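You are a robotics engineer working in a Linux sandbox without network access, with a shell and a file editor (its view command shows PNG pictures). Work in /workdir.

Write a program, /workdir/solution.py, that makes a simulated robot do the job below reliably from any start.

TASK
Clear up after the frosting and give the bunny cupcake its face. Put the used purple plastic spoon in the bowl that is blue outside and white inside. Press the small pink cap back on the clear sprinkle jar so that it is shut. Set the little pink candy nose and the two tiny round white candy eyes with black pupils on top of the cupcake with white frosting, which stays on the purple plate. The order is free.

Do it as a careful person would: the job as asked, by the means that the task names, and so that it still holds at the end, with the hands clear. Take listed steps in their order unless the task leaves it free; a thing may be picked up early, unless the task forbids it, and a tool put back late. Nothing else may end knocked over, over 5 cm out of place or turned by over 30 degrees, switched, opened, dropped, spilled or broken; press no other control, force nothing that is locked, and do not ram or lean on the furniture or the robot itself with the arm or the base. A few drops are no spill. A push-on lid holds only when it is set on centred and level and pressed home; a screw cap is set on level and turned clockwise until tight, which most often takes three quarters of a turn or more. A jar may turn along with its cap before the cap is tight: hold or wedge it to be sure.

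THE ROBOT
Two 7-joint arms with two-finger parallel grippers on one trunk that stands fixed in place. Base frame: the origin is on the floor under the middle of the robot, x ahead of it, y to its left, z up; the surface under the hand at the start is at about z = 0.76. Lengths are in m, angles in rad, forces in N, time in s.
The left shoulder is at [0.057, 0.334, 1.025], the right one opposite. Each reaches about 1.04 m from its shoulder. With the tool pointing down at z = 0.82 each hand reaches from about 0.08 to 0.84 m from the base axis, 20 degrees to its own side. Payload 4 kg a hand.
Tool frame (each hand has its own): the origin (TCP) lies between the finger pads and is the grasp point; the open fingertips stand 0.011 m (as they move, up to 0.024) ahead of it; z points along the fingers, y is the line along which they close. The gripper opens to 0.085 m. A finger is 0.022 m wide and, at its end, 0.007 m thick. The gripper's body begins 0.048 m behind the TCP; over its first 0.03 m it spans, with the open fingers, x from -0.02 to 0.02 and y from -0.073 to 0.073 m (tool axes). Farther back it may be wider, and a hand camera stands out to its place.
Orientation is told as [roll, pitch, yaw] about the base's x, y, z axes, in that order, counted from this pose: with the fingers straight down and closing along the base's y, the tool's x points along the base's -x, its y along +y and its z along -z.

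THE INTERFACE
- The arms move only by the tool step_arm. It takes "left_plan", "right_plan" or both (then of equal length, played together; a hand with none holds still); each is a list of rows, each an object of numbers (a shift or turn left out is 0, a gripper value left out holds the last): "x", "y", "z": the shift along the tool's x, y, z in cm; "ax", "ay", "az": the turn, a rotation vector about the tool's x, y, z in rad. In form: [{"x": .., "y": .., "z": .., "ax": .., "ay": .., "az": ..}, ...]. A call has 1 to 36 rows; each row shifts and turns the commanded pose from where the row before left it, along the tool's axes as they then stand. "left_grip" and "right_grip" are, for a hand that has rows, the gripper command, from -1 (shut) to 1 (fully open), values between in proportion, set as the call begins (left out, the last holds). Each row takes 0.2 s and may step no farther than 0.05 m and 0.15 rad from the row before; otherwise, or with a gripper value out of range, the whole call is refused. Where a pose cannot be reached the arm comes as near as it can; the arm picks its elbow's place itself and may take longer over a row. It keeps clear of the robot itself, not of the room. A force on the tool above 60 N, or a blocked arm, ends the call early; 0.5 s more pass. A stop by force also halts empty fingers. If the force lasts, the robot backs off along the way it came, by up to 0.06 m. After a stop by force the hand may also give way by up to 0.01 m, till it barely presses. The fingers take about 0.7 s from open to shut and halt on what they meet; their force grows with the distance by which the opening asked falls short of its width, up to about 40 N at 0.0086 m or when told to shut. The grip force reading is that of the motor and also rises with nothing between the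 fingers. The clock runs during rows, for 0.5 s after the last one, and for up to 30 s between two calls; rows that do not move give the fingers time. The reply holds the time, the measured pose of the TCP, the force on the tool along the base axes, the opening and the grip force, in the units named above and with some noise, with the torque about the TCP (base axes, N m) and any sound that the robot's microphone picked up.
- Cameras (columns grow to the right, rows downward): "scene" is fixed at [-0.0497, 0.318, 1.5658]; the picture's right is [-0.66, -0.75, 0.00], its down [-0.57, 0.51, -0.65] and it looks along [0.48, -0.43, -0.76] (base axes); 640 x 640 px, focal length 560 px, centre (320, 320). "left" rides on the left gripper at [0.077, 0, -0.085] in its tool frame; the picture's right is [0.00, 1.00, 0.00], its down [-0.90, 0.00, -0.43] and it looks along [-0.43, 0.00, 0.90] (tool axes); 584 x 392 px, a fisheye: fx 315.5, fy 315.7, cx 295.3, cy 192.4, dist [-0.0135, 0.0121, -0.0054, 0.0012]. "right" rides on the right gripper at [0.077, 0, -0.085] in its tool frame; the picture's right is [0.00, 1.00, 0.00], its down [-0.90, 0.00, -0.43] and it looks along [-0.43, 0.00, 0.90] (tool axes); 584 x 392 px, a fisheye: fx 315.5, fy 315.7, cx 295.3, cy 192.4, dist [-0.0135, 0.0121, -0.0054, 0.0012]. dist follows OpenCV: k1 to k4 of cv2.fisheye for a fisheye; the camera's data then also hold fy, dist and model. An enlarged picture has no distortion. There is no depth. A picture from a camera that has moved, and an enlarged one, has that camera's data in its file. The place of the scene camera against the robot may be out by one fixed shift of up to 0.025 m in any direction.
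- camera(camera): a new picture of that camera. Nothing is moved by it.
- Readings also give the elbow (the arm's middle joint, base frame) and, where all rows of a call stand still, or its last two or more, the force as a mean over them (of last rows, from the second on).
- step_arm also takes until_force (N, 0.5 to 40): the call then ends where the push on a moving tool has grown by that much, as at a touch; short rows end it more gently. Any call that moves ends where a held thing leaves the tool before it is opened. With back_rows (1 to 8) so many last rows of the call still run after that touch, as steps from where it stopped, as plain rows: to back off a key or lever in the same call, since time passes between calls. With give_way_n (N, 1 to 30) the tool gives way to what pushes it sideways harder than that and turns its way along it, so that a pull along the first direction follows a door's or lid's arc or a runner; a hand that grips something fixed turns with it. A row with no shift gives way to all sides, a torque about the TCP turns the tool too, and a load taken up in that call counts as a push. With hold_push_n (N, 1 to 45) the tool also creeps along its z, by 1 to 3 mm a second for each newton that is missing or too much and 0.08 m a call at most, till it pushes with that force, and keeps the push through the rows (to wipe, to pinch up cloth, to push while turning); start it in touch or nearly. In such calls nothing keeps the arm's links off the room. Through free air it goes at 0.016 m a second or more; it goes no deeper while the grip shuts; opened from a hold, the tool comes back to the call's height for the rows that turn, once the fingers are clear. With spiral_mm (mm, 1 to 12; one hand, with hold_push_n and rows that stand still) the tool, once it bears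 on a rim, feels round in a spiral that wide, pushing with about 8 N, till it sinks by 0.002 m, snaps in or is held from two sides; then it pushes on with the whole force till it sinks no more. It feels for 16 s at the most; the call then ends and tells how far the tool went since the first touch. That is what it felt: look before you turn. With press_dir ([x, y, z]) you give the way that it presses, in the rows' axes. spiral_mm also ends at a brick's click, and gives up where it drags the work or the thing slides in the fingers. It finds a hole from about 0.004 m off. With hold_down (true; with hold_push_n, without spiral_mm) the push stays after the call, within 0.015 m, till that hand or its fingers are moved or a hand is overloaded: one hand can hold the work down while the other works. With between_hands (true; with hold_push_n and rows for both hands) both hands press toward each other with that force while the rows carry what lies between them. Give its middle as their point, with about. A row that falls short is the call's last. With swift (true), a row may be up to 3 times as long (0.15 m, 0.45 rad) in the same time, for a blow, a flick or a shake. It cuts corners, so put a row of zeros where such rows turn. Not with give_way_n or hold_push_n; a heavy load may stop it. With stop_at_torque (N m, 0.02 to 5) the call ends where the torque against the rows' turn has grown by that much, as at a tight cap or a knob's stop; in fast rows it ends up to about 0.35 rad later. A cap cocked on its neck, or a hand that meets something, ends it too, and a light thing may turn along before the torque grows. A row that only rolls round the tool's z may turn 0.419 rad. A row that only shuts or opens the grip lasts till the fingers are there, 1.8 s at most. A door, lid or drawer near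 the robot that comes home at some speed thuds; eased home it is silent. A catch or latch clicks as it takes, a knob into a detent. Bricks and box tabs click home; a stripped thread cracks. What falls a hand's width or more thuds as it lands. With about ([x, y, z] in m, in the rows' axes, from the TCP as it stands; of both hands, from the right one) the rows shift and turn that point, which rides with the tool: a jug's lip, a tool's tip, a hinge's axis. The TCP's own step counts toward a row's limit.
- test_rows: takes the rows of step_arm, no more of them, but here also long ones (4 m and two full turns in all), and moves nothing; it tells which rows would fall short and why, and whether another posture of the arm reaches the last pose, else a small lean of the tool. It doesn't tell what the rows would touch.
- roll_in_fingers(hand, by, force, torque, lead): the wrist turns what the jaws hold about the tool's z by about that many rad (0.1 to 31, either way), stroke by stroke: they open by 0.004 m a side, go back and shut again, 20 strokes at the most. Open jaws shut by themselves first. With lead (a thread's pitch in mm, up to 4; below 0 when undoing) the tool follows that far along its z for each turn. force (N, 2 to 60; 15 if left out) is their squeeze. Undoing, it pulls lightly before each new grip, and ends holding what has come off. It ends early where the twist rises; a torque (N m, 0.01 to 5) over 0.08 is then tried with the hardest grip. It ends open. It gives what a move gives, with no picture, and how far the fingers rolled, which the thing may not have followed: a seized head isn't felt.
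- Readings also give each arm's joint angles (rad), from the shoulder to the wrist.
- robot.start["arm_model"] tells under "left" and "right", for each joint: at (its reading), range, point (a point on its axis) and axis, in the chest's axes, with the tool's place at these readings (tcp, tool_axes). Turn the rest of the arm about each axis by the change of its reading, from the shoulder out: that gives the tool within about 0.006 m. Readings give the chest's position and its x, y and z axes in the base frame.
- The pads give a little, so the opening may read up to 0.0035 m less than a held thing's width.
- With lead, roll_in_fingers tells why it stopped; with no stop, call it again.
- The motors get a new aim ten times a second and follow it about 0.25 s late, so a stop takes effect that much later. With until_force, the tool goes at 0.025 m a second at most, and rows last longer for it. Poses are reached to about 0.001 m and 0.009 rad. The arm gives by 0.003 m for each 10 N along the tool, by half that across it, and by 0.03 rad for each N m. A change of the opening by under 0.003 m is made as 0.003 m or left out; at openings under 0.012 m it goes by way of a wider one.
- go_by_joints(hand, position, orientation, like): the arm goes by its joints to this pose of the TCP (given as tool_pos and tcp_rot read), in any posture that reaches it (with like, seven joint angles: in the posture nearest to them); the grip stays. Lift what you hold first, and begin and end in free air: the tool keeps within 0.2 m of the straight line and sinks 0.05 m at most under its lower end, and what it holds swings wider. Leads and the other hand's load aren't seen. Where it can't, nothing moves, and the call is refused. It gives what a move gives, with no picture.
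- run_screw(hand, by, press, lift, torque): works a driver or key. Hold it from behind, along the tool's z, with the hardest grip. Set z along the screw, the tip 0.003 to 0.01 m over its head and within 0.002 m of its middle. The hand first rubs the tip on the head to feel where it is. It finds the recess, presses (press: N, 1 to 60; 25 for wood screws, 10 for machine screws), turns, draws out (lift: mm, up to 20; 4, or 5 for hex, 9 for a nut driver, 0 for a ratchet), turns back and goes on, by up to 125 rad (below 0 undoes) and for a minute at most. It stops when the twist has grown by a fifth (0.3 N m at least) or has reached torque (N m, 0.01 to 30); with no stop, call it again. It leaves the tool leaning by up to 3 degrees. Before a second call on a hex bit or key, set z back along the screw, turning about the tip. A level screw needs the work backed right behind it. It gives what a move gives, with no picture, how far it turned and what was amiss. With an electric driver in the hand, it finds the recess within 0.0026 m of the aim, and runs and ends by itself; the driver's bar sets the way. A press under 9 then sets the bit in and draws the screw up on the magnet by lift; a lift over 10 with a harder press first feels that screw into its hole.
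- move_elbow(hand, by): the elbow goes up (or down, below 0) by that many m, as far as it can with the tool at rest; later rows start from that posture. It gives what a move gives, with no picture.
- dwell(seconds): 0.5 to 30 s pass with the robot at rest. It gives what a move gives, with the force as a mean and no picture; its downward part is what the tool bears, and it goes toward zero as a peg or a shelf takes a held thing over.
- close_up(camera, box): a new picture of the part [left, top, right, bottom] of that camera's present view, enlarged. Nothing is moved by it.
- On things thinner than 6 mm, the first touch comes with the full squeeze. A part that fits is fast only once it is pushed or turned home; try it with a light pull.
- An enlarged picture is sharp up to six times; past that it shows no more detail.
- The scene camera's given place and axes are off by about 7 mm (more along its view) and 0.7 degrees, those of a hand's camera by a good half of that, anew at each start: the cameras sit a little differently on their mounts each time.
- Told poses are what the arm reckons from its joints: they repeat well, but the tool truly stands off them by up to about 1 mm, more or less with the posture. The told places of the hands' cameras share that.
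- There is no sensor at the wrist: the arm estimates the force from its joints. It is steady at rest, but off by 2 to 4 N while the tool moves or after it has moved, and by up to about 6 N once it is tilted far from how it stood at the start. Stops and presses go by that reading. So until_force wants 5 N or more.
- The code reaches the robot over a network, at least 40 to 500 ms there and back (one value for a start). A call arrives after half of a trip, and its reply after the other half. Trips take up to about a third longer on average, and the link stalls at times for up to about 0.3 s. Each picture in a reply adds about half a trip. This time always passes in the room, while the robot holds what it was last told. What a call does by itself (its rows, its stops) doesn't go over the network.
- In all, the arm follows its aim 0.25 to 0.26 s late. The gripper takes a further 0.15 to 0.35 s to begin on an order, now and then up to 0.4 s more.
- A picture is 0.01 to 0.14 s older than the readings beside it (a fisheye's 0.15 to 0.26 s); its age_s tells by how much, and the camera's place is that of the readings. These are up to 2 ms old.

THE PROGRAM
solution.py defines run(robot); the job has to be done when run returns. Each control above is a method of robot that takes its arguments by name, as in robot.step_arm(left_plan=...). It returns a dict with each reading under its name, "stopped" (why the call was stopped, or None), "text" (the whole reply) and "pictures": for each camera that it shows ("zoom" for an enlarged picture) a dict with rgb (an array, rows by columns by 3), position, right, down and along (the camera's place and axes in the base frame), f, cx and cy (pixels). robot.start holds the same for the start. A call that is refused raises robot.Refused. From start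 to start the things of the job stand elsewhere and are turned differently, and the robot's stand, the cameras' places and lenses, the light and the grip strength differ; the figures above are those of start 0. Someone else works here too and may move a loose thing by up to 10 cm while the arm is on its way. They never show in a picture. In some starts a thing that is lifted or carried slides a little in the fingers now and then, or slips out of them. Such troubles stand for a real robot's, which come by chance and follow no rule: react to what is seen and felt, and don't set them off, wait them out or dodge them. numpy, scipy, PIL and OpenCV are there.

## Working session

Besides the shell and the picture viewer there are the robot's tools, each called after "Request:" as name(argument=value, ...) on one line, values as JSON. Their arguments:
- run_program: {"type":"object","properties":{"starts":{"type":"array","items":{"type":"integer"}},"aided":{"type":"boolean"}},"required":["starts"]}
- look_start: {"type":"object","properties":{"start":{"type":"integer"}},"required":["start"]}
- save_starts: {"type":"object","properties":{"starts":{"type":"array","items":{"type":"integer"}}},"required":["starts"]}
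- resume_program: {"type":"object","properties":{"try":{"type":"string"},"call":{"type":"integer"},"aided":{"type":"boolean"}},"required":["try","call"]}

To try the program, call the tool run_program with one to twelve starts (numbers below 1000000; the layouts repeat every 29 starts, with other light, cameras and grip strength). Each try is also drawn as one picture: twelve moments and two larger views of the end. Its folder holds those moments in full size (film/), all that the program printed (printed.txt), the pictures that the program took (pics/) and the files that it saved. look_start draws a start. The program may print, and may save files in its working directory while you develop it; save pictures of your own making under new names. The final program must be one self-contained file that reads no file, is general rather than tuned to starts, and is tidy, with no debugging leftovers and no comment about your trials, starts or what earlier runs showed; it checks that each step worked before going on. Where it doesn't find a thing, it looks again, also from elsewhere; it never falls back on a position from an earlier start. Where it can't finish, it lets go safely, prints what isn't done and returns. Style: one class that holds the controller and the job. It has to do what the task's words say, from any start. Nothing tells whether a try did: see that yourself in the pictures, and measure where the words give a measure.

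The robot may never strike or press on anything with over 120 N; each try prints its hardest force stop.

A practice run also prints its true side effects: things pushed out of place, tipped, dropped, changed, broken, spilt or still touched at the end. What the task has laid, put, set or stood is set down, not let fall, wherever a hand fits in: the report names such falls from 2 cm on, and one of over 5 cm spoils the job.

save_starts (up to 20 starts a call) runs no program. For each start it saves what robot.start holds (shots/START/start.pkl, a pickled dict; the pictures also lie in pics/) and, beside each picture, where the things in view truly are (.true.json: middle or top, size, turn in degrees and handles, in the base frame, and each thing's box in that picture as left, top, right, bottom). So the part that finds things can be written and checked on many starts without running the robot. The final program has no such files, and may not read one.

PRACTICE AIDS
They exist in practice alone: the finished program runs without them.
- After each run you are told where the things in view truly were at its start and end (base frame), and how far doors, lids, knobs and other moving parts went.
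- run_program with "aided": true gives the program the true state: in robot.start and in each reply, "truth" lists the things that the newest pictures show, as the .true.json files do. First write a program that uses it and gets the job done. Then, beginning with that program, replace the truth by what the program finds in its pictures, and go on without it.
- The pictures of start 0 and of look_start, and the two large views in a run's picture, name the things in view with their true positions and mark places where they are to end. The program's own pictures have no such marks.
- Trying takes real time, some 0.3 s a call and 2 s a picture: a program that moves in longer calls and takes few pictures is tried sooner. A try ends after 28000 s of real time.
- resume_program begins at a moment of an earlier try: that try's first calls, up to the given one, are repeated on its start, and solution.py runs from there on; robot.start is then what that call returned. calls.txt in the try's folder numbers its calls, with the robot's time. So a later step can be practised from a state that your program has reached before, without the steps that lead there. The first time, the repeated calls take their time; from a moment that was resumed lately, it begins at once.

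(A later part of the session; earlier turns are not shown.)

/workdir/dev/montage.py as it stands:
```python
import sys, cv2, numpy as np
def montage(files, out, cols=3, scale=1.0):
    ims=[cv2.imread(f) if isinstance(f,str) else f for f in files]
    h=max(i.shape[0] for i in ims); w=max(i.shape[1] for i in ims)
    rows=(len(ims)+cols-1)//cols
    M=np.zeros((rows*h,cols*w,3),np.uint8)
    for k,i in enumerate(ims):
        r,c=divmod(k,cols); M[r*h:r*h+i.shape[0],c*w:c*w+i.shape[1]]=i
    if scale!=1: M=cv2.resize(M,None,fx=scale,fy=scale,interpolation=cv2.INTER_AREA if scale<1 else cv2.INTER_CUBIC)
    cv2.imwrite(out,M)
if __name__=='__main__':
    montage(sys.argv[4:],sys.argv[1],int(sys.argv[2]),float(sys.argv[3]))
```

```bash
cd /workdir; ls runs/003_start0 runs/003_start0/pics; head -150 runs/003_start0/printed.txt; cat runs/003_start0/calls.txt | cut -c1-200 | head -20
```

```text
runs/003_start0:
calls.txt
film
film.png
log.pkl
pics
printed.txt
solution.py

runs/003_start0/pics:
000_left.json
000_left.png
000_right.json
000_right.png
000_scene.json
000_scene.png
002_left.json
002_left.png
003_zoom.json
003_zoom.png
005_left.json
005_left.png
006_zoom.json
006_zoom.png
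009_left.json
009_left.png
010_zoom.json
010_zoom.png
013_left.json
013_left.png
019_left.json
019_left.png
025_left.json
025_left.png
031_left.json
031_left.png
038_left.json
038_left.png
039_zoom.json
039_zoom.png
041_left.json
041_left.png
044_left.json
044_left.png
050_left.json
050_left.png
051_zoom.json
051_zoom.png
052_zoom.json
052_zoom.png
054_zoom.json
054_zoom.png
['Refused', 'start']
target [0.55 0.2  0.98] 0
== move [] None ['stopped', 'text', 'time_s', 'left_tool_pos', 'left_tcp_rot', 'left_force', 'left_ft_torque', 'left_width', 'left_grasp_force', 'left_joint angles', 'left_elbow', 'right_tool_pos', 'right_tcp_rot', 'right_force', 'right_ft_torque', 'right_width', 'right_grasp_force', 'right_joint angles', 'right_elbow', "left joints allow a turn about the tool's z of", 'chest position', 'chest axes', 'truth', 'pictures']
time_s: 1.6
left_tool_pos: [0.5507, 0.1999, 0.9794]
left_tcp_rot: [0.0, 0.0, 0.0]
left_force: [0.3, 1.2, -0.3]
left_ft_torque: [-0.07, 0.04, 0.08]
left_width: 0.0853
left_grasp_force: 0.0
left_joint angles: [-0.295, 0.764, -1.098, 1.349, 0.674, 1.421, 2.363]
left_elbow: [0.3319, 0.4219, 1.332]
right_tool_pos: [0.4471, -0.107, 1.1128]
right_tcp_rot: [0.0, 0.0, 0.002]
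right_force: [0.7, -1.0, 1.7]
right_ft_torque: [0.17, 0.07, -0.01]
right_width: 0.0853
right_grasp_force: 0.1
right_joint angles: [0.225, 0.356, -0.456, 1.244, 0.154, 1.574, 2.487]
right_elbow: [0.2021, -0.3041, 1.4201]
left joints allow a turn about the tool's z of: [0.873, -6.283]
chest position: [0.0001, -0.0001, 1.0246]
chest axes: [[1.0, -0.0001, 0.0], [0.0001, 1.0, 0.0], [0.0, 0.0, 1.0]]
== cam ['left'] None ['stopped', 'text', 'taken', 'truth', 'pictures']
taken
== zoom ['zoom'] None ['stopped', 'text', '2.70 times; it has an f, cx and cy of its own', 'truth', 'pictures']
2.70 times; it has an f, cx and cy of its own
target [0.575 0.167 0.84 ] 0
== move [] None 
time_s: 3.9
left_tool_pos: [0.5746, 0.1666, 0.8403]
left_tcp_rot: [0.0, 0.0, 0.0]
left_force: [1.1, 0.4, 0.4]
left_ft_torque: [-0.06, 0.13, -0.03]
left_width: 0.0853
left_grasp_force: 0.1
left_joint angles: [-0.178, 0.974, -0.969, 1.428, 0.831, 1.178, 2.236]
left_elbow: [0.398, 0.399, 1.266]
right_tool_pos: [0.4471, -0.1069, 1.1128]
right_tcp_rot: [0.0, 0.0, 0.002]
right_force: [-0.6, -1.4, 1.9]
right_ft_torque: [0.17, -0.15, 0.04]
right_width: 0.0853
right_grasp_force: 0.0
right_joint angles: [0.225, 0.356, -0.456, 1.244, 0.154, 1.574, 2.487]
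right_elbow: [0.2021, -0.3041, 1.4201]
left joints allow a turn about the tool's z of: [1.047, -6.283]
chest position: [0.0001, -0.0001, 1.0246]
chest axes: [[1.0, 0.0, 0.0], [0.0, 1.0, 0.0], [0.0, 0.0, 1.0]]
== cam nose ['left'] None 
taken
== zoom nose ['zoom'] None 
5.74 times; it has an f, cx and cy of its own
target [0.5  0.24 0.84] 0
== move [] None 
time_s: 6.1
left_tool_pos: [0.4995, 0.2405, 0.84]
left_tcp_rot: [-0.002, -0.004, 0.002]
left_force: [-0.9, 0.1, 1.1]
left_ft_torque: [0.06, -0.13, 0.19]
left_width: 0.0853
left_grasp_force: 0.1
left joints allow a turn about the tool's z of: [1.047, -6.283]
== cam eye ['left'] None 
taken
== zoom eye ['zoom'] None 
2.64 times; it has an f, cx and cy of its own
target [0.56 0.27 0.8 ] 0
== move [] None 
time_s: 8.5
left_tool_pos: [0.5608, 0.27, 0.7994]
left_tcp_rot: [0.005, 0.003, 0.0]
left_force: [0.6, 0.5, 1.6]
left_ft_torque: [-0.08, 0.12, 0.11]
left_width: 0.0
left_grasp_force: 32.3
left joints allow a turn about the tool's z of: [0.873, -6.283]
== dwell [] None 
time_s: 10.1
left_tool_pos: [0.5607, 0.27, 0.7996]
left_tcp_rot: [0.005, 0.003, 0.0]
left_force: [0.8, 0.6, 1.7]
left_mean force: [0.61, 0.58, 1.57]
left_ft_torque: [-0.08, 0.17, 0.14]
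left_width: 0.0
left_grasp_force: 32.5
== cam fingers ['left'] None 
taken
target [0.56  0.27  0.765] 0
== touch -1 [] stopped in row 11 (left hand): the force on the tool changed by as much as was asked; the commanded pose now lies on the row's line, as far along as the tool got 
time_s: 13.4
left_tool_pos: [0.5596, 0.2702, 0.7839]
left_tcp_rot: [-0.002, 0.002, 0.0]
left_force: [-0.3, 0.0, 1.3]
left_ft_torque: [-0.01, -0.08, 0.11]
left_width: 0.0
left_grasp_force: 32.4
left joints allow a turn about the tool's z of: [0.873, -6.283]
stopped in row 11 (left hand): the force on the tool changed by as much as was asked; the commanded pose now lies on the row's line, as far along as the tool got
== dwell [] None 
time_s: 15.0
left_tool_pos: [0.5597, 0.2704, 0.7839]
left_tcp_rot: [-0.002, 0.002, 0.0]
left_force: [-0.1, -0.2, 1.0]
left_mean force: [-0.12, -0.21, 1.05]
left_ft_torque: [-0.01, -0.08, 0.11]
left_width: 0.0
left_grasp_force: 32.3
target [0.56 0.27 0.8 ] 0
== move [] None 
time_s: 16.4
left_tool_pos: [0.5605, 0.2697, 0.7997]
left_tcp_rot: [-0.002, 0.002, 0.0]
left_force: [0.1, -0.1, 0.8]
left_ft_torque: [-0.03, 0.09, -0.02]
left_width: 0.0209
left_grasp_force: 0.0
left joints allow a turn about the tool's z of: [0.873, -6.283]
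== dwell [] None 
time_s: 18.0
left_tool_pos: [0.5605, 0.2697, 0.7997]
left_tcp_rot: [-0.002, 0.002, 0.0]
left_force: [0.2, -0.1, 1.0]
left_mean force: [0.14, -0.06, 0.92]
left_ft_torque: [-0.01, 0.12, -0.02]
left_width: 0.0209
left_grasp_force: 0.0
== cam fingers ['left'] None 
taken
target [0.56  0.27  0.765] 0
== touch -0.5 [] stopped in row 11 (left hand): the force on the tool changed by as much as was asked; the commanded pose now lies on the row's line, as far along as the tool got 
time_s: 21.3
left_tool_pos: [0.5606, 0.2696, 0.7843]
left_tcp_rot: [-0.002, 0.002, 0.0]
left_force: [-0.5, 0.4, 2.0]
left_ft_torque: [0.02, 0.01, 0.03]
left_width: 0.0209
left_grasp_force: 0.5
left joints allow a turn about the tool's z of: [0.873, -6.283]
stopped in row 11 (left hand): the force on the tool changed by as much as was asked; the commanded pose now lies on the row's line, as far along as the tool got
== dwell [] None 
time_s: 22.9
left_tool_pos: [0.5608, 0.2696, 0.7843]
left_tcp_rot: [-0.002, 0.002, 0.0]
left_force: [0.0, 0.1, 1.2]
left_mean force: [-0.07, 0.26, 1.33]
left_ft_torque: [0.06, 0.01, 0.03]
left_width: 0.0209
left_grasp_force: 0.0
target [0.56 0.27 0.8 ] 0
1 1.6 s step_arm
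2 1.9 s camera
3 2.2 s close_up
4 3.9 s step_arm
5 4.1 s camera
6 4.5 s close_up
7 6.1 s step_arm
8 6.4 s camera
9 6.8 s close_up
10 8.5 s step_arm
11 10.1 s dwell
12 10.3 s camera
13 13.4 s step_arm
14 15.0 s dwell
15 16.4 s step_arm
16 18.0 s dwell
17 18.2 s camera
18 21.3 s step_arm
19 22.9 s dwell
20 24.3 s step_arm
```

View /workdir/runs/003_start0/film.png

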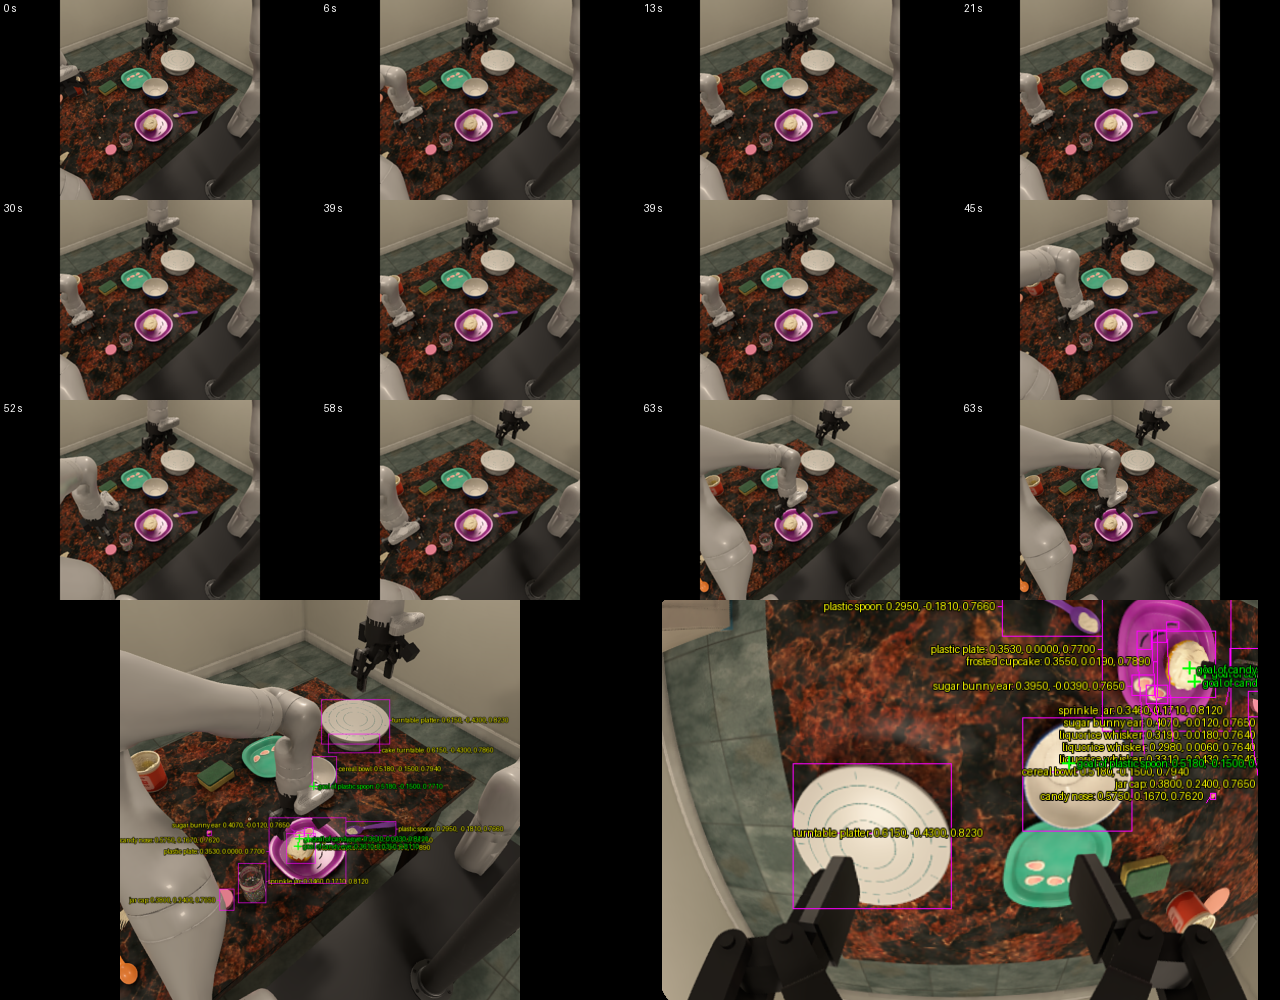

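```bash
cd /workdir; grep -A4 "== touch" runs/003_start0/printed.txt | cut -c1-100; cat runs/003_start0/pics/003_zoom.json; echo; cat runs/003_start0/pics/006_zoom.json; echo; cat runs/003_start0/pics/005_left.json; python3 dev/montage.py tmp/m1.png 3 1 runs/003_start0/pics/{002_left,005_left,009_left,013_left,019_left,025_left,031_left,038_left,041_left,044_left,050_left}.png;  python3 dev/montage.py tmp/m2.png 3 1 runs/003_start0/pics/{006,010,039,051,052,054}_zoom.png; file runs/003_start0/pics/*zoom.png
```

```text
== touch -1 [] stopped in row 11 (left hand): the force on the tool changed by as much as was asked;
time_s: 13.4
left_tool_pos: [0.5596, 0.2702, 0.7839]
left_tcp_rot: [-0.002, 0.002, 0.0]
left_force: [-0.3, 0.0, 1.3]
--
== touch -0.5 [] stopped in row 11 (left hand): the force on the tool changed by as much as was aske
time_s: 21.3
left_tool_pos: [0.5606, 0.2696, 0.7843]
left_tcp_rot: [-0.002, 0.002, 0.0]
left_force: [-0.5, 0.4, 2.0]
--
== touch 0.27 [] stopped in row 13 (left hand): the force on the tool changed by as much as was aske
time_s: 29.5
left_tool_pos: [0.5595, 0.2698, 0.7803]
left_tcp_rot: [-0.002, 0.002, 0.0]
left_force: [-0.2, 0.3, 2.0]
--
== touch 1 [] stopped in row 18 (left hand): the force on the tool changed by as much as was asked; 
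time_s: 38.8
left_tool_pos: [0.5601, 0.2699, 0.7714]
left_tcp_rot: [0.004, -0.003, 0.0]
left_force: [-0.3, 0.7, 2.2]
{"position": [0.4729, 0.1991, 1.0653], "right": [-0.001, 1.0, -0.0016], "down": [0.9016, 0.0017, 0.4326], "along": [0.4326, -0.0011, -0.9016], "f": 851.0, "cx": 277.0, "cy": 268.0, "age_s": 0.238}
{"position": [0.4967, 0.1659, 0.9256], "right": [-0.0011, 1.0, -0.0017], "down": [0.9017, 0.0018, 0.4323], "along": [0.4323, -0.0011, -0.9017], "f": 1810.5, "cx": 293.4, "cy": 306.0, "age_s": 0.231}
{"position": [0.4967, 0.1657, 0.9254], "right": [-0.0009, 1.0, -0.0009], "down": [0.9019, 0.0012, 0.432], "along": [0.432, -0.0004, -0.9019], "f": 315.5, "cx": 295.3, "cy": 192.4, "fy": 315.7, "dist": [-0.0135, 0.0121, -0.0054, 0.0012], "model": "fisheye", "age_s": 0.23}bash: file: command not found
```

View /workdir/tmp/m1.png

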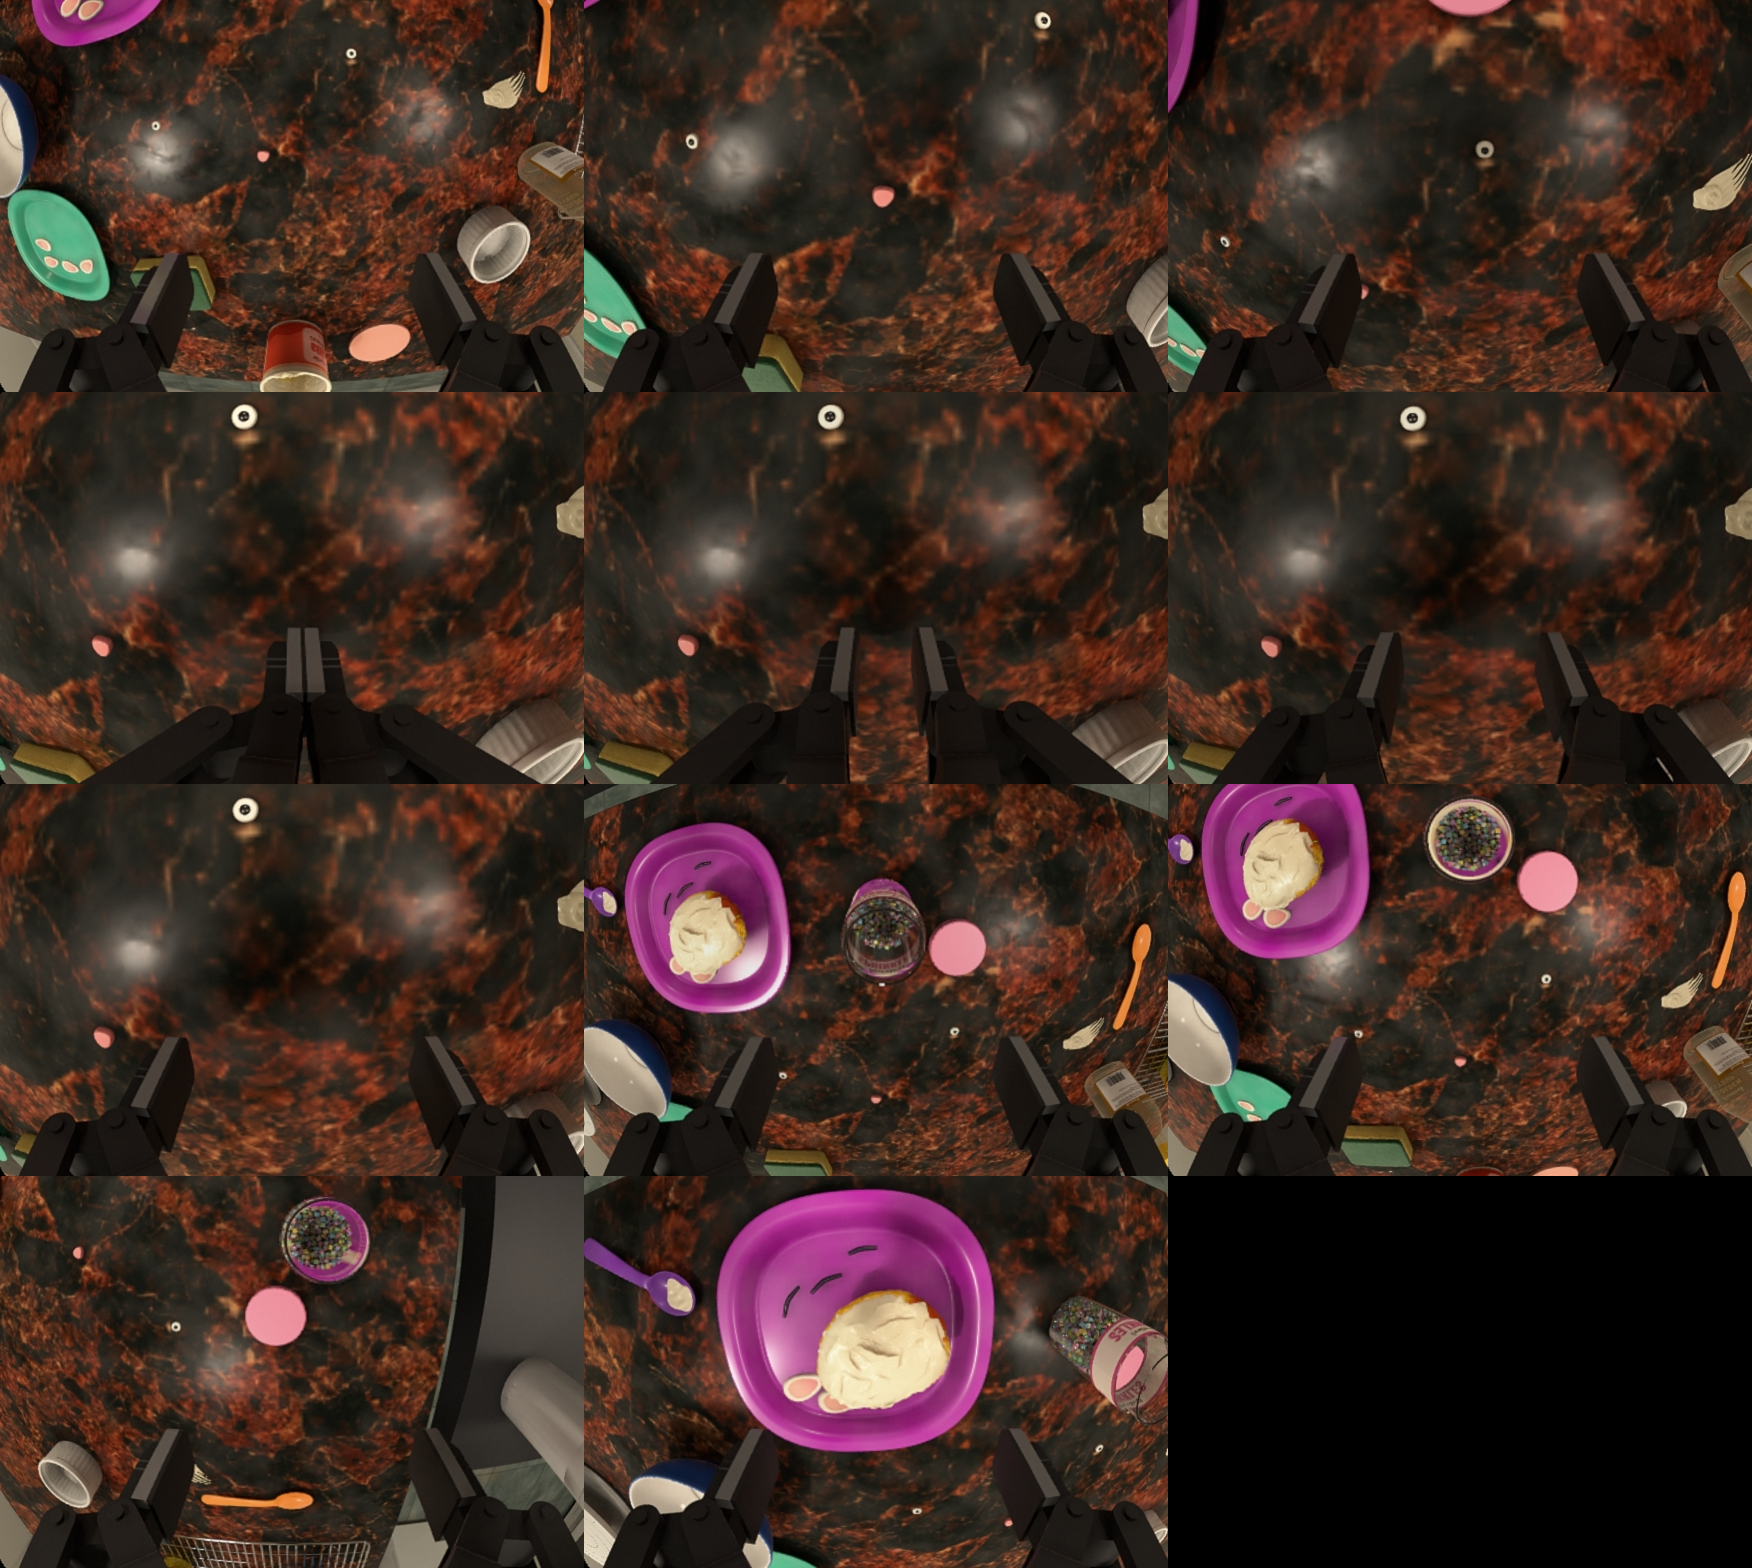

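View /workdir/tmp/m2.png

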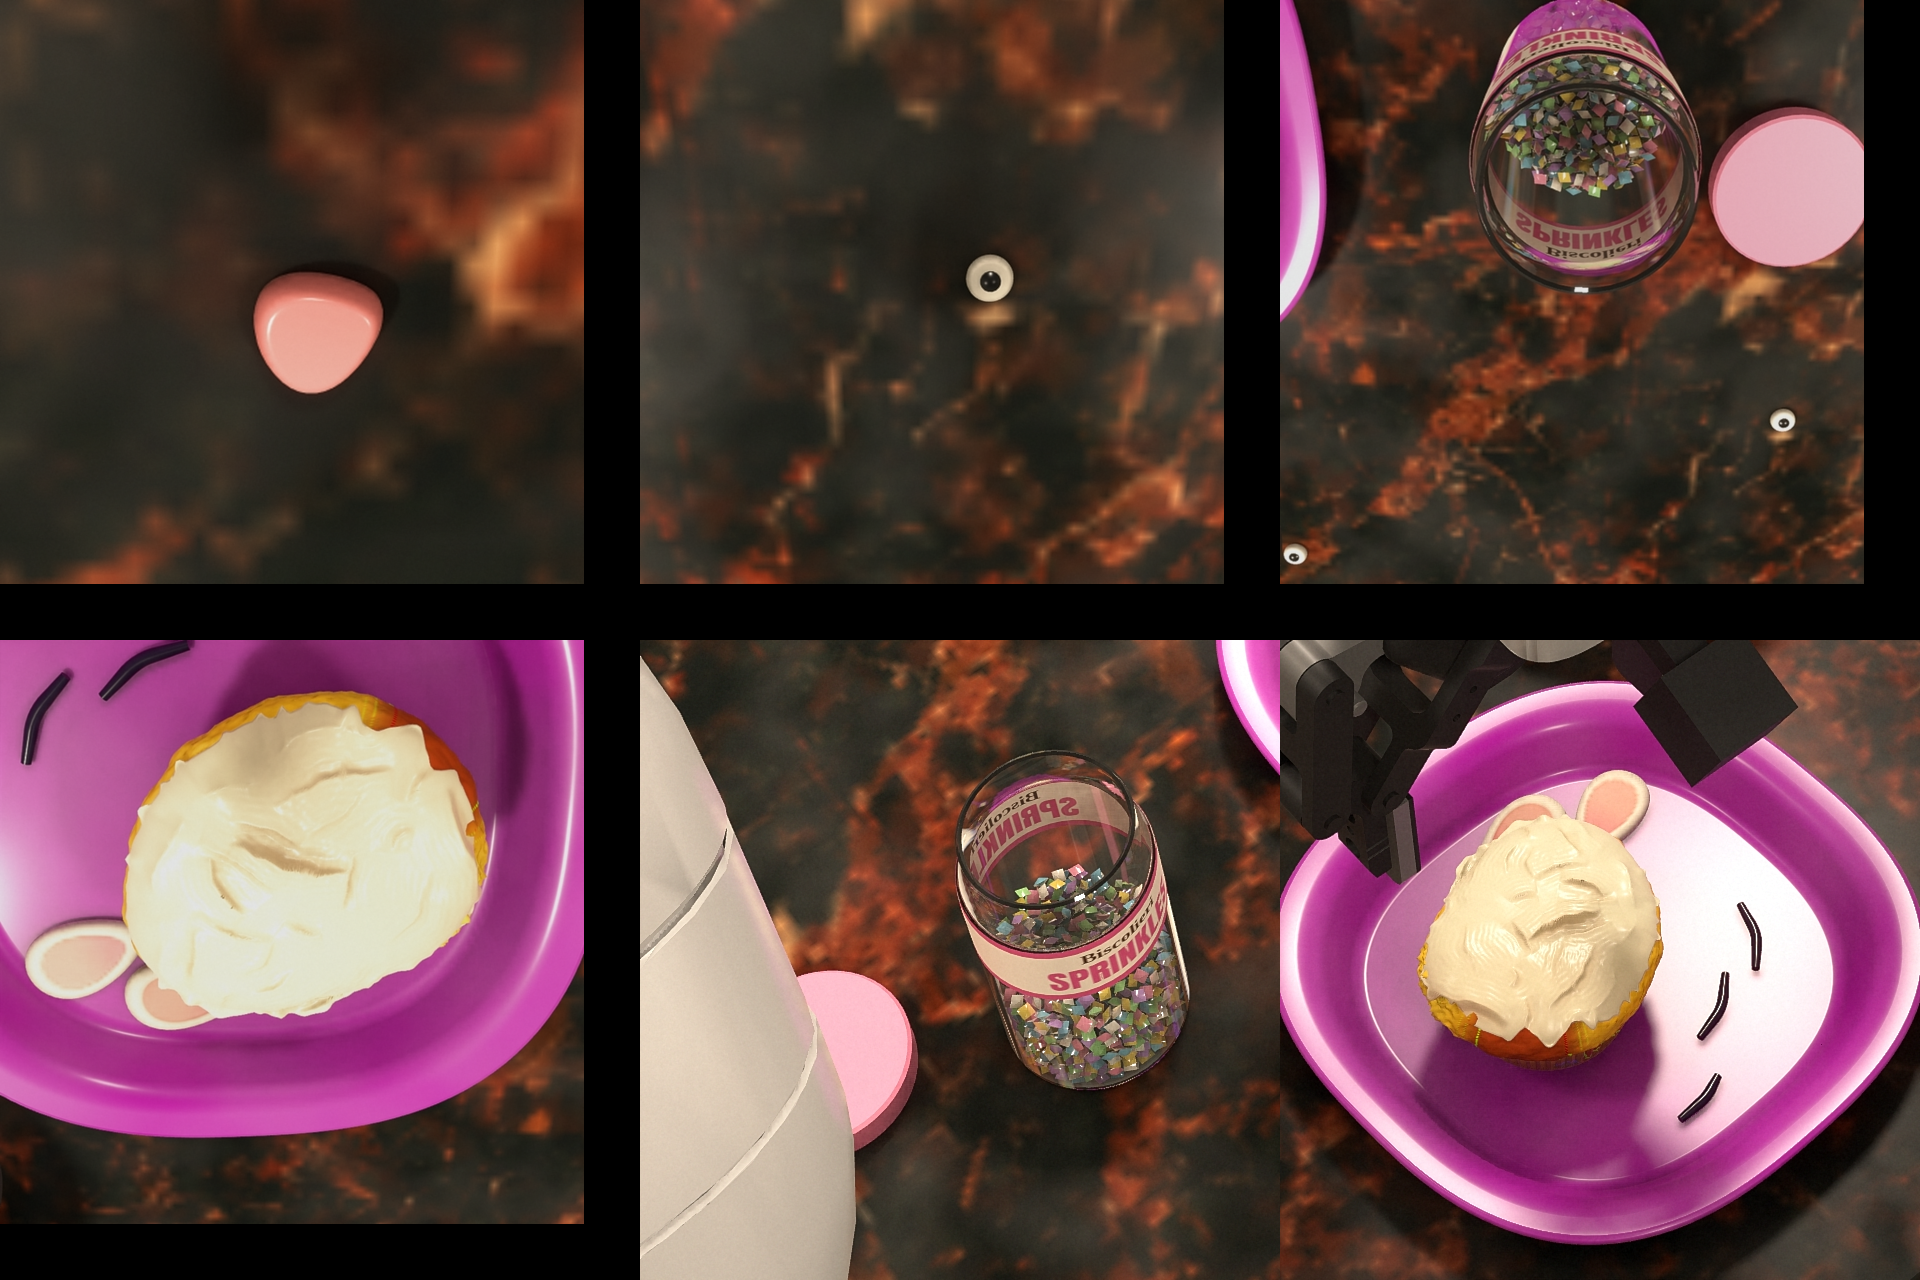

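```bash
cd /workdir; cat > dev/core.py <<'EOF'
import numpy as np, pickle, time, cv2
from scipy.spatial.transform import Rotation as Rot
R0=np.diag([-1.,1.,-1.])
def rot(rpy): return Rot.from_euler('xyz',rpy).as_matrix()@R0
def grip_of(w): return float(np.clip(w/0.0425-1,-1,1))
class P:
    def __init__(s,robot):
        s.r=robot; s.last=robot.start; s.views=[]; s.truth={}; s.n=0
        s.yaw={h:robot.start[h+'_tcp_rot'][2] for h in ('left','right')}
        s.note(robot.start)
    def note(s,rep):
        tr=rep.get('truth')
        if tr is not None: s.rawtruth=tr
    def rec(s,tag,rep,h=None):
        s.n+=1
        if 'left_tool_pos' in rep: s.last=rep
        s.note(rep)
        if h:
            extra=[l for l in rep['text'].split('\n') if not l.startswith(('left','right','chest','time_s','truth'))]
            print(s.n,tag,h,'t',rep['time_s'],'p',rep[h+'_tool_pos'],'r',rep[h+'_tcp_rot'],'F',rep[h+'_force'],'w',rep[h+'_width'],'g',rep[h+'_grasp_force'],extra)
        return rep
    def pose(s,h): return np.array(s.last[h+'_tool_pos']),rot(s.last[h+'_tcp_rot'])
    def rows(s,h,p,yaw,pitch,n=None,step=0.045):
        p0,Ra=s.pose(h)
        y0=s.yaw[h]
        if yaw is None: yaw=y0
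        tilt0=Rot.from_matrix(Ra@rot([0,0,y0]).T).as_rotvec()
        tilt1=Rot.from_matrix(rot([0,pitch,yaw])@rot([0,0,yaw]).T).as_rotvec()
        d=np.array(p)-p0
        need=int(max(1,np.ceil(np.linalg.norm(d)/step),np.ceil((abs(yaw-y0)+np.linalg.norm(tilt1-tilt0))/0.14)))
        if n is None: return need
        rows=[];R=Ra
        for i in range(1,n+1):
            a=i/n
            Rn=Rot.from_rotvec(tilt0*(1-a)+tilt1*a).as_matrix()@rot([0,0,y0+(yaw-y0)*a])
            t=R.T@d/n*100; rv=Rot.from_matrix(R.T@Rn).as_rotvec(); R=Rn
            rows.append({k:float(v) for k,v in zip(('x','y','z','ax','ay','az'),(*t,*rv))})
        s.yaw[h]=yaw
        return rows
    def multi(s,goals,tag='multi',step=0.045,grip=None,still=0,**kw):
        n=max(s.rows(h,*g,step=step) for h,g in goals.items())
        plans={h:s.rows(h,*g,n=n)+[{'x':0}]*still for h,g in goals.items()}
        for i in range(0,n+still,36):
            a={h+'_plan':r[i:i+36] for h,r in plans.items()}
            if grip is not None:
                for h in goals: a[h+'_grip']=grip_of(grip)
            rep=s.rec(tag,s.r.step_arm(**a,**kw),list(goals)[0])
            if rep['stopped']: break
        return rep
    def move(s,h,p,yaw=None,pitch=0,tag='move',**kw):
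        return s.multi({h:(p,yaw,pitch)},tag=tag,**kw)
    def fine(s,h,p,yaw=None,pitch=0,**kw):
        s.move(h,p,yaw,pitch,**kw)
        if np.linalg.norm(s.pose(h)[0]-p)>0.0005: s.move(h,p,yaw,pitch,tag='fine')
    def grip(s,h,w,n=4):
        return s.rec('grip %.4f'%w,s.r.step_arm(**{h+'_plan':[{'x':0}]*n,h+'_grip':grip_of(w)}),h)
    def look(s,h,tag='',box=None):
        rep=s.r.camera(camera=h) if box is None else s.r.close_up(camera=h,box=[int(b) for b in box])
        s.rec(tag,rep)
        v=dict(list(rep['pictures'].values())[0]); v['hand']=h; v['tag']=tag; v['truth']=rep.get('truth')
        if h!='scene': v['tool']=s.pose(h); v['width']=s.last[h+'_width']
        s.views.append(v); return v
    def save(s): pickle.dump(s.views,open('views.pkl','wb'))
EOF
cat dev/core.py - > solution.py <<'EOF'
def run(robot):
    s=P(robot)
    L=[(0.36,0.38,1.02,0),(0.58,0.38,1.02,0),(0.58,0.14,1.02,0),(0.36,0.14,1.02,0),(0.50,0.16,1.0,1.57),(0.56,0.25,1.0,3.0)]
    R=[(0.36,-0.14,1.02,0),(0.58,-0.14,1.02,0),(0.58,-0.40,1.02,0),(0.36,-0.40,1.02,0),(0.50,-0.40,1.0,1.57),(0.52,-0.25,1.0,3.0)]
    for l,r in zip(L,R):
        s.multi({'left':(l[:3],l[3],0),'right':(r[:3],r[3],0)},still=1)
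        print('   right',s.last['right_tool_pos'],s.last['right_tcp_rot'],s.last['right_joint angles'],s.last['left_joint angles'],s.last['left_elbow'],s.last['right_elbow'])
        s.look('left','survey'); s.look('right','survey')
    print(s.rawtruth if len(str(s.rawtruth))<600 else str(s.rawtruth)[:600])
    s.save()
EOF
```

```text
(no output)
```

Request:
run_program(starts=[29,3], aided=true)

```text
start 29: the program ran to its end; ended at 16 s after 18 calls; force stops 0; side effects: none; picture: runs/004_start29/film.png
truly, at the start (base frame, m): plastic spoon middle [0.295, -0.181, 0.766], turned 63.0 degrees; cereal bowl middle [0.518, -0.15, 0.794], turned 90.0 degrees; sprinkle jar middle [0.346, 0.171, 0.812], turned -173.0 degrees; candy nose middle [0.575, 0.167, 0.762], turned 112.0 degrees; frosted cupcake middle [0.355, 0.019, 0.789]; candy eye middle [0.474, 0.249, 0.762], turned -170.0 degrees; candy eye middle [0.541, 0.056, 0.762], turned -127.0 degrees; golden syrup bottle flip lid middle [0.57, 0.5, 0.931], turned to -0.0 degrees (shut 0.0, open 150.0); golden syrup bottle middle [0.57, 0.5, 0.843], turned 110.0 degrees; sugar bunny ear middle [0.395, -0.039, 0.765], turned 114.0 degrees; sugar bunny ear middle [0.407, -0.012, 0.765], turned 98.0 degrees; plastic plate middle [0.353, 0.0, 0.77], turned 93.0 degrees; liquorice whisker middle [0.331, -0.043, 0.764], turned 150.0 degrees; plastic spoon middle [0.413, 0.475, 0.766], turned -174.0 degrees; liquorice whisker middle [0.319, -0.018, 0.764], turned 120.0 degrees; jar cap middle [0.38, 0.24, 0.765], turned 90.0 degrees
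truly, at the end (base frame, m): plastic spoon middle [0.295, -0.181, 0.766], turned 63.0 degrees; cereal bowl middle [0.518, -0.15, 0.794], turned 90.0 degrees; sprinkle jar middle [0.346, 0.171, 0.812], turned -173.0 degrees; candy nose middle [0.575, 0.167, 0.762], turned 112.0 degrees; frosted cupcake middle [0.355, 0.019, 0.789]; candy eye middle [0.474, 0.249, 0.762], turned -170.0 degrees; candy eye middle [0.541, 0.056, 0.762], turned -127.0 degrees; jar cap middle [0.38, 0.24, 0.765], turned 90.0 degrees; turntable platter middle [0.615, -0.43, 0.823], turned to 0.0 degrees (shut 0.0, open 360.0); plastic plate middle [0.353, 0.0, 0.77], turned 93.0 degrees; sugar bunny ear middle [0.407, -0.012, 0.765], turned 98.0 degrees; cake turntable middle [0.615, -0.43, 0.786], turned 90.0 degrees; liquorice whisker middle [0.298, 0.006, 0.764], turned 90.0 degrees; sugar bunny ear middle [0.395, -0.039, 0.765], turned 114.0 degrees; liquorice whisker middle [0.319, -0.018, 0.764], turned 120.0 degrees; liquorice whisker middle [0.331, -0.043, 0.764], turned 150.0 degrees
truly, parts that move: golden syrup bottle flip lid turns from 0 (shut) to 150 (open) degrees: -0 at the start, -0 to -0 on the way, -0 at the end; turntable platter turns from 0 (shut) to 360 (open) degrees: 0 at the start, 0 to 0 on the way, 0 at the end
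1 multi left t 1.6 p [0.3597, 0.38, 1.0204] r [-0.002, 0.0, 0.0] F [0.3, 1.1, -2.2] w 0.085 g 0.0 []
   right [0.3594, -0.1398, 1.0197] [0.001, -0.002, 0.0] [0.257, 0.162, -0.358, 1.78, 0.061, 1.208, 2.512] [1.187, 0.002, 1.391, 1.948, -0.003, 1.196, -2.936] [0.0721, 0.328, 1.4461] [0.1249, -0.3191, 1.44]
4 multi left t 4.4 p [0.58, 0.3794, 1.019] r [-0.002, 0.004, 0.0] F [-1.1, 1.5, -1.0] w 0.085 g 0.0 []
   right [0.5799, -0.1407, 1.0192] [0.0, 0.001, 0.0] [0.218, 0.63, -0.262, 1.079, 0.154, 1.452, 2.691] [0.438, 0.686, 1.063, 1.25, -0.586, 1.525, -2.601] [0.309, 0.223, 1.3471] [0.3019, -0.282, 1.366]
7 multi left t 7.8 p [0.5807, 0.1411, 1.0196] r [0.002, 0.0, 0.002] F [-1.2, 0.4, -1.7] w 0.085 g 0.1 []
   right [0.5803, -0.4, 1.0207] [0.0, 0.0, 0.0] [-0.422, 0.597, -0.538, 1.197, 0.295, 1.421, 3.061] [0.822, 0.763, 1.07, 1.112, -0.649, 1.595, -3.061] [0.267, 0.1199, 1.3249] [0.271, -0.431, 1.375]
10 multi left t 11.2 p [0.36, 0.1392, 1.0201] r [0.0, -0.004, 0.002] F [0.2, 0.4, -1.8] w 0.085 g 0.0 []
   right [0.3603, -0.399, 1.0201] [0.0, -0.002, 0.0] [-1.412, 0.251, -1.407, 1.883, 0.264, 1.225, 3.063] [1.63, 0.702, 1.827, 1.817, -0.675, 1.539, -2.85] [0.0571, 0.0539, 1.342] [0.065, -0.4287, 1.434]
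13 multi left t 13.8 p [0.4174, 0.1506, 1.0101] r [0.0, -0.004, 0.648] F [-0.5, -0.3, -2.1] w 0.085 g 0.0 []
   right [0.4297, -0.3999, 1.0097] [0.004, 0.002, 0.789] [-1.014, 1.009, -1.902, 1.723, 0.951, 1.765, 3.063] [1.234, 1.183, 2.168, 1.709, -1.044, 2.049, -3.061] [0.204, -0.0339, 1.1789] [0.2349, -0.6371, 1.254]
16 multi left t 15.2 p [0.4175, 0.1512, 1.0096] r [-0.002, -0.003, 0.654] F [-0.6, 0.2, -2.2] w 0.085 g 0.0 []
   right [0.435, -0.391, 1.0087] [0.003, -0.002, 0.92] [-0.92, 1.136, -2.03, 1.717, 1.038, 1.911, 3.065] [1.23, 1.183, 2.168, 1.71, -1.045, 2.049, -3.067] [0.2051, -0.034, 1.1791] [0.278, -0.6401, 1.2069]
[{'name': 'plastic spoon', 'centre': [0.295, -0.181, 0.766], 'size': [0.145, 0.032, 0.012], 'yaw': 63.0, 'tilt': 0, 'foot_top_z': [0.76, 0.772]}, {'name': 'cereal bowl', 'centre': [0.518, -0.15, 0.794], 'size': [0.15, 0.148, 0.068], 'yaw': 90.0, 'tilt': 0, 'foot_top_z': [0.76, 0.828]}, {'name': 'sprinkle jar', 'centre': [0.346, 0.171, 0.812], 'size': [0.052, 0.052, 0.104], 'yaw': -173.0, 'tilt': 0, 'foot_top_z': [0.76, 0.864]}, {'name': 'candy nose', 'centre': [0.575, 0.167, 0.762], 'size': [0.012, 0.012, 0.005], 'yaw': 112.0, 'tilt': 0, 'foot_top_z': [0.76, 0.765]}, {'name': 'frosted cupcake'

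start 3: the program ran to its end; ended at 14 s after 18 calls; force stops 0; side effects: none; picture: runs/004_start3/film.png
truly, at the start (base frame, m): plastic spoon middle [0.466, -0.508, 0.766], turned -103.0 degrees; cereal bowl middle [0.565, -0.293, 0.794], turned 90.0 degrees; sprinkle jar middle [0.356, 0.061, 0.812], turned 21.0 degrees; candy nose middle [0.724, -0.061, 0.762], turned -2.0 degrees; frosted cupcake middle [0.402, -0.124, 0.789]; candy eye middle [0.526, -0.157, 0.762], turned 99.0 degrees; jar cap middle [0.48, 0.14, 0.765], turned 90.0 degrees; liquorice whisker middle [0.378, -0.186, 0.764], turned 150.0 degrees; sugar bunny ear middle [0.442, -0.182, 0.765], turned 114.0 degrees; liquorice whisker middle [0.366, -0.161, 0.764], turned 120.0 degrees; plastic plate middle [0.4, -0.143, 0.77], turned 93.0 degrees; sugar bunny ear middle [0.454, -0.155, 0.765], turned 98.0 degrees; golden syrup bottle flip lid middle [0.67, 0.4, 0.931], turned to -0.0 degrees (shut 0.0, open 150.0); plastic spoon middle [0.46, 0.332, 0.766], turned -174.0 degrees
truly, at the end (base frame, m): plastic spoon middle [0.466, -0.508, 0.766], turned -103.0 degrees; cereal bowl middle [0.565, -0.293, 0.794], turned 90.0 degrees; sprinkle jar middle [0.356, 0.061, 0.812], turned 21.0 degrees; candy nose middle [0.724, -0.061, 0.762], turned -2.0 degrees; frosted cupcake middle [0.402, -0.124, 0.789]; candy eye middle [0.538, 0.093, 0.762], turned 26.0 degrees; candy eye middle [0.526, -0.157, 0.762], turned 99.0 degrees; jar cap middle [0.48, 0.14, 0.765], turned 90.0 degrees; plastic spoon middle [0.46, 0.332, 0.766], turned -174.0 degrees; sugar bunny ear middle [0.442, -0.182, 0.765], turned 114.0 degrees; liquorice whisker middle [0.378, -0.186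, 0.764], turned 150.0 degrees; sugar bunny ear middle [0.454, -0.155, 0.765], turned 98.0 degrees; turntable platter middle [0.715, -0.53, 0.823], turned to 0.0 degrees (shut 0.0, open 360.0); plastic plate middle [0.4, -0.143, 0.77], turned 93.0 degrees; golden syrup bottle middle [0.67, 0.4, 0.843], turned 110.0 degrees; liquorice whisker middle [0.345, -0.137, 0.764], turned 90.0 degrees
truly, parts that move: golden syrup bottle flip lid turns from 0 (shut) to 150 (open) degrees: -0 at the start, -0 to -0 on the way, -0 at the end; turntable platter turns from 0 (shut) to 360 (open) degrees: 0 at the start, 0 to 0 on the way, 0 at the end
1 multi left t 3.4 p [0.3604, 0.3797, 1.0197] r [-0.002, 0.0, 0.0] F [0.0, -0.2, 0.9] w 0.0851 g 0.2 []
   right [0.3596, -0.1395, 1.0201] [0.0, 0.0, 0.0] [-0.407, 0.452, -1.379, 1.759, 0.459, 1.318, 2.068] [-1.361, 0.209, -1.374, 1.894, 0.218, 1.213, 3.058] [0.067, 0.4119, 1.4381] [0.2199, -0.4101, 1.4061]
4 multi left t 5.6 p [0.5799, 0.3803, 1.0204] r [0.0, 0.0, 0.0] F [-1.1, 1.8, 0.3] w 0.0851 g 0.0 []
   right [0.5806, -0.1407, 1.0196] [-0.002, 0.001, 0.0] [-0.093, 0.829, -1.094, 1.058, 0.714, 1.609, 2.349] [-0.593, 0.738, -1.049, 1.199, 0.623, 1.527, 2.793] [0.2871, 0.4931, 1.3399] [0.364, -0.3669, 1.3131]
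7 multi left t 7.9 p [0.5801, 0.1394, 1.0194] r [0.0, 0.0, 0.0] F [-0.1, 0.6, 0.7] w 0.0851 g 0.1 []
   right [0.5798, -0.3996, 1.0199] [0.0, 0.0, -0.002] [-0.661, 0.803, -1.192, 1.19, 0.731, 1.583, 2.761] [-0.059, 0.782, -0.963, 1.061, 0.618, 1.566, 2.402] [0.352, 0.3551, 1.327] [0.29, -0.5211, 1.3209]
10 multi left t 10.1 p [0.3598, 0.1409, 1.0197] r [0.0, -0.002, 0.0] F [-1.7, -0.1, 0.3] w 0.0851 g 0.1 []
   right [0.3592, -0.4002, 1.0198] [0.0, 0.0, 0.0] [-1.419, 0.473, -1.649, 1.885, 0.487, 1.326, 2.773] [-0.363, 0.361, -1.229, 1.765, 0.356, 1.269, 2.187] [0.1899, 0.3899, 1.4209] [0.0759, -0.516, 1.4021]
13 multi left t 12.6 p [0.4533, 0.1535, 1.0062] r [0.0, 0.002, 1.047] F [-1.4, 0.9, 0.2] w 0.0851 g 0.1 []
   right [0.445, -0.3987, 1.0067] [0.002, -0.002, 0.963] [-0.855, 1.244, -2.136, 1.691, 1.126, 2.053, 3.061] [-0.141, 0.452, -0.834, 1.569, 0.344, 1.276, 1.351] [0.236, 0.3629, 1.4051] [0.309, -0.639, 1.165]
16 multi left t 13.6 p [0.4602, 0.1606, 1.0064] r [0.002, 0.002, 1.183] F [-0.6, -1.7, 1.5] w 0.0851 g 0.0 []
   right [0.4452, -0.3978, 1.0068] [0.0, -0.002, 0.963] [-0.853, 1.241, -2.133, 1.691, 1.126, 2.049, 3.06] [-0.134, 0.45, -0.794, 1.557, 0.328, 1.276, 1.251] [0.2361, 0.3611, 1.4059] [0.3089, -0.639, 1.166]
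[{'name': 'plastic spoon', 'centre': [0.466, -0.508, 0.766], 'size': [0.145, 0.032, 0.012], 'yaw': -103.0, 'tilt': 0, 'foot_top_z': [0.76, 0.772]}, {'name': 'cereal bowl', 'centre': [0.565, -0.293, 0.794], 'size': [0.15, 0.148, 0.068], 'yaw': 90.0, 'tilt': 0, 'foot_top_z': [0.76, 0.828]}, {'name': 'sprinkle jar', 'centre': [0.356, 0.061, 0.812], 'size': [0.052, 0.052, 0.104], 'yaw': 21.0, 'tilt': 0, 'foot_top_z': [0.76, 0.864]}, {'name': 'candy nose', 'centre': [0.724, -0.061, 0.762], 'size': [0.012, 0.012, 0.005], 'yaw': -2.0, 'tilt': 0, 'foot_top_z': [0.76, 0.765]}, {'name': 'frosted cupcake
```

```bash
cd /workdir; ls runs; cat runs/*_start29/printed.txt
```

```text
003_start0
004_start29
004_start3
1 multi left t 1.6 p [0.3597, 0.38, 1.0204] r [-0.002, 0.0, 0.0] F [0.3, 1.1, -2.2] w 0.085 g 0.0 []
   right [0.3594, -0.1398, 1.0197] [0.001, -0.002, 0.0] [0.257, 0.162, -0.358, 1.78, 0.061, 1.208, 2.512] [1.187, 0.002, 1.391, 1.948, -0.003, 1.196, -2.936] [0.0721, 0.328, 1.4461] [0.1249, -0.3191, 1.44]
4 multi left t 4.4 p [0.58, 0.3794, 1.019] r [-0.002, 0.004, 0.0] F [-1.1, 1.5, -1.0] w 0.085 g 0.0 []
   right [0.5799, -0.1407, 1.0192] [0.0, 0.001, 0.0] [0.218, 0.63, -0.262, 1.079, 0.154, 1.452, 2.691] [0.438, 0.686, 1.063, 1.25, -0.586, 1.525, -2.601] [0.309, 0.223, 1.3471] [0.3019, -0.282, 1.366]
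7 multi left t 7.8 p [0.5807, 0.1411, 1.0196] r [0.002, 0.0, 0.002] F [-1.2, 0.4, -1.7] w 0.085 g 0.1 []
   right [0.5803, -0.4, 1.0207] [0.0, 0.0, 0.0] [-0.422, 0.597, -0.538, 1.197, 0.295, 1.421, 3.061] [0.822, 0.763, 1.07, 1.112, -0.649, 1.595, -3.061] [0.267, 0.1199, 1.3249] [0.271, -0.431, 1.375]
10 multi left t 11.2 p [0.36, 0.1392, 1.0201] r [0.0, -0.004, 0.002] F [0.2, 0.4, -1.8] w 0.085 g 0.0 []
   right [0.3603, -0.399, 1.0201] [0.0, -0.002, 0.0] [-1.412, 0.251, -1.407, 1.883, 0.264, 1.225, 3.063] [1.63, 0.702, 1.827, 1.817, -0.675, 1.539, -2.85] [0.0571, 0.0539, 1.342] [0.065, -0.4287, 1.434]
13 multi left t 13.8 p [0.4174, 0.1506, 1.0101] r [0.0, -0.004, 0.648] F [-0.5, -0.3, -2.1] w 0.085 g 0.0 []
   right [0.4297, -0.3999, 1.0097] [0.004, 0.002, 0.789] [-1.014, 1.009, -1.902, 1.723, 0.951, 1.765, 3.063] [1.234, 1.183, 2.168, 1.709, -1.044, 2.049, -3.061] [0.204, -0.0339, 1.1789] [0.2349, -0.6371, 1.254]
16 multi left t 15.2 p [0.4175, 0.1512, 1.0096] r [-0.002, -0.003, 0.654] F [-0.6, 0.2, -2.2] w 0.085 g 0.0 []
   right [0.435, -0.391, 1.0087] [0.003, -0.002, 0.92] [-0.92, 1.136, -2.03, 1.717, 1.038, 1.911, 3.065] [1.23, 1.183, 2.168, 1.71, -1.045, 2.049, -3.067] [0.2051, -0.034, 1.1791] [0.278, -0.6401, 1.2069]
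[{'name': 'plastic spoon', 'centre': [0.295, -0.181, 0.766], 'size': [0.145, 0.032, 0.012], 'yaw': 63.0, 'tilt': 0, 'foot_top_z': [0.76, 0.772]}, {'name': 'cereal bowl', 'centre': [0.518, -0.15, 0.794], 'size': [0.15, 0.148, 0.068], 'yaw': 90.0, 'tilt': 0, 'foot_top_z': [0.76, 0.828]}, {'name': 'sprinkle jar', 'centre': [0.346, 0.171, 0.812], 'size': [0.052, 0.052, 0.104], 'yaw': -173.0, 'tilt': 0, 'foot_top_z': [0.76, 0.864]}, {'name': 'candy nose', 'centre': [0.575, 0.167, 0.762], 'size': [0.012, 0.012, 0.005], 'yaw': 112.0, 'tilt': 0, 'foot_top_z': [0.76, 0.765]}, {'name': 'frosted cupcake'
```

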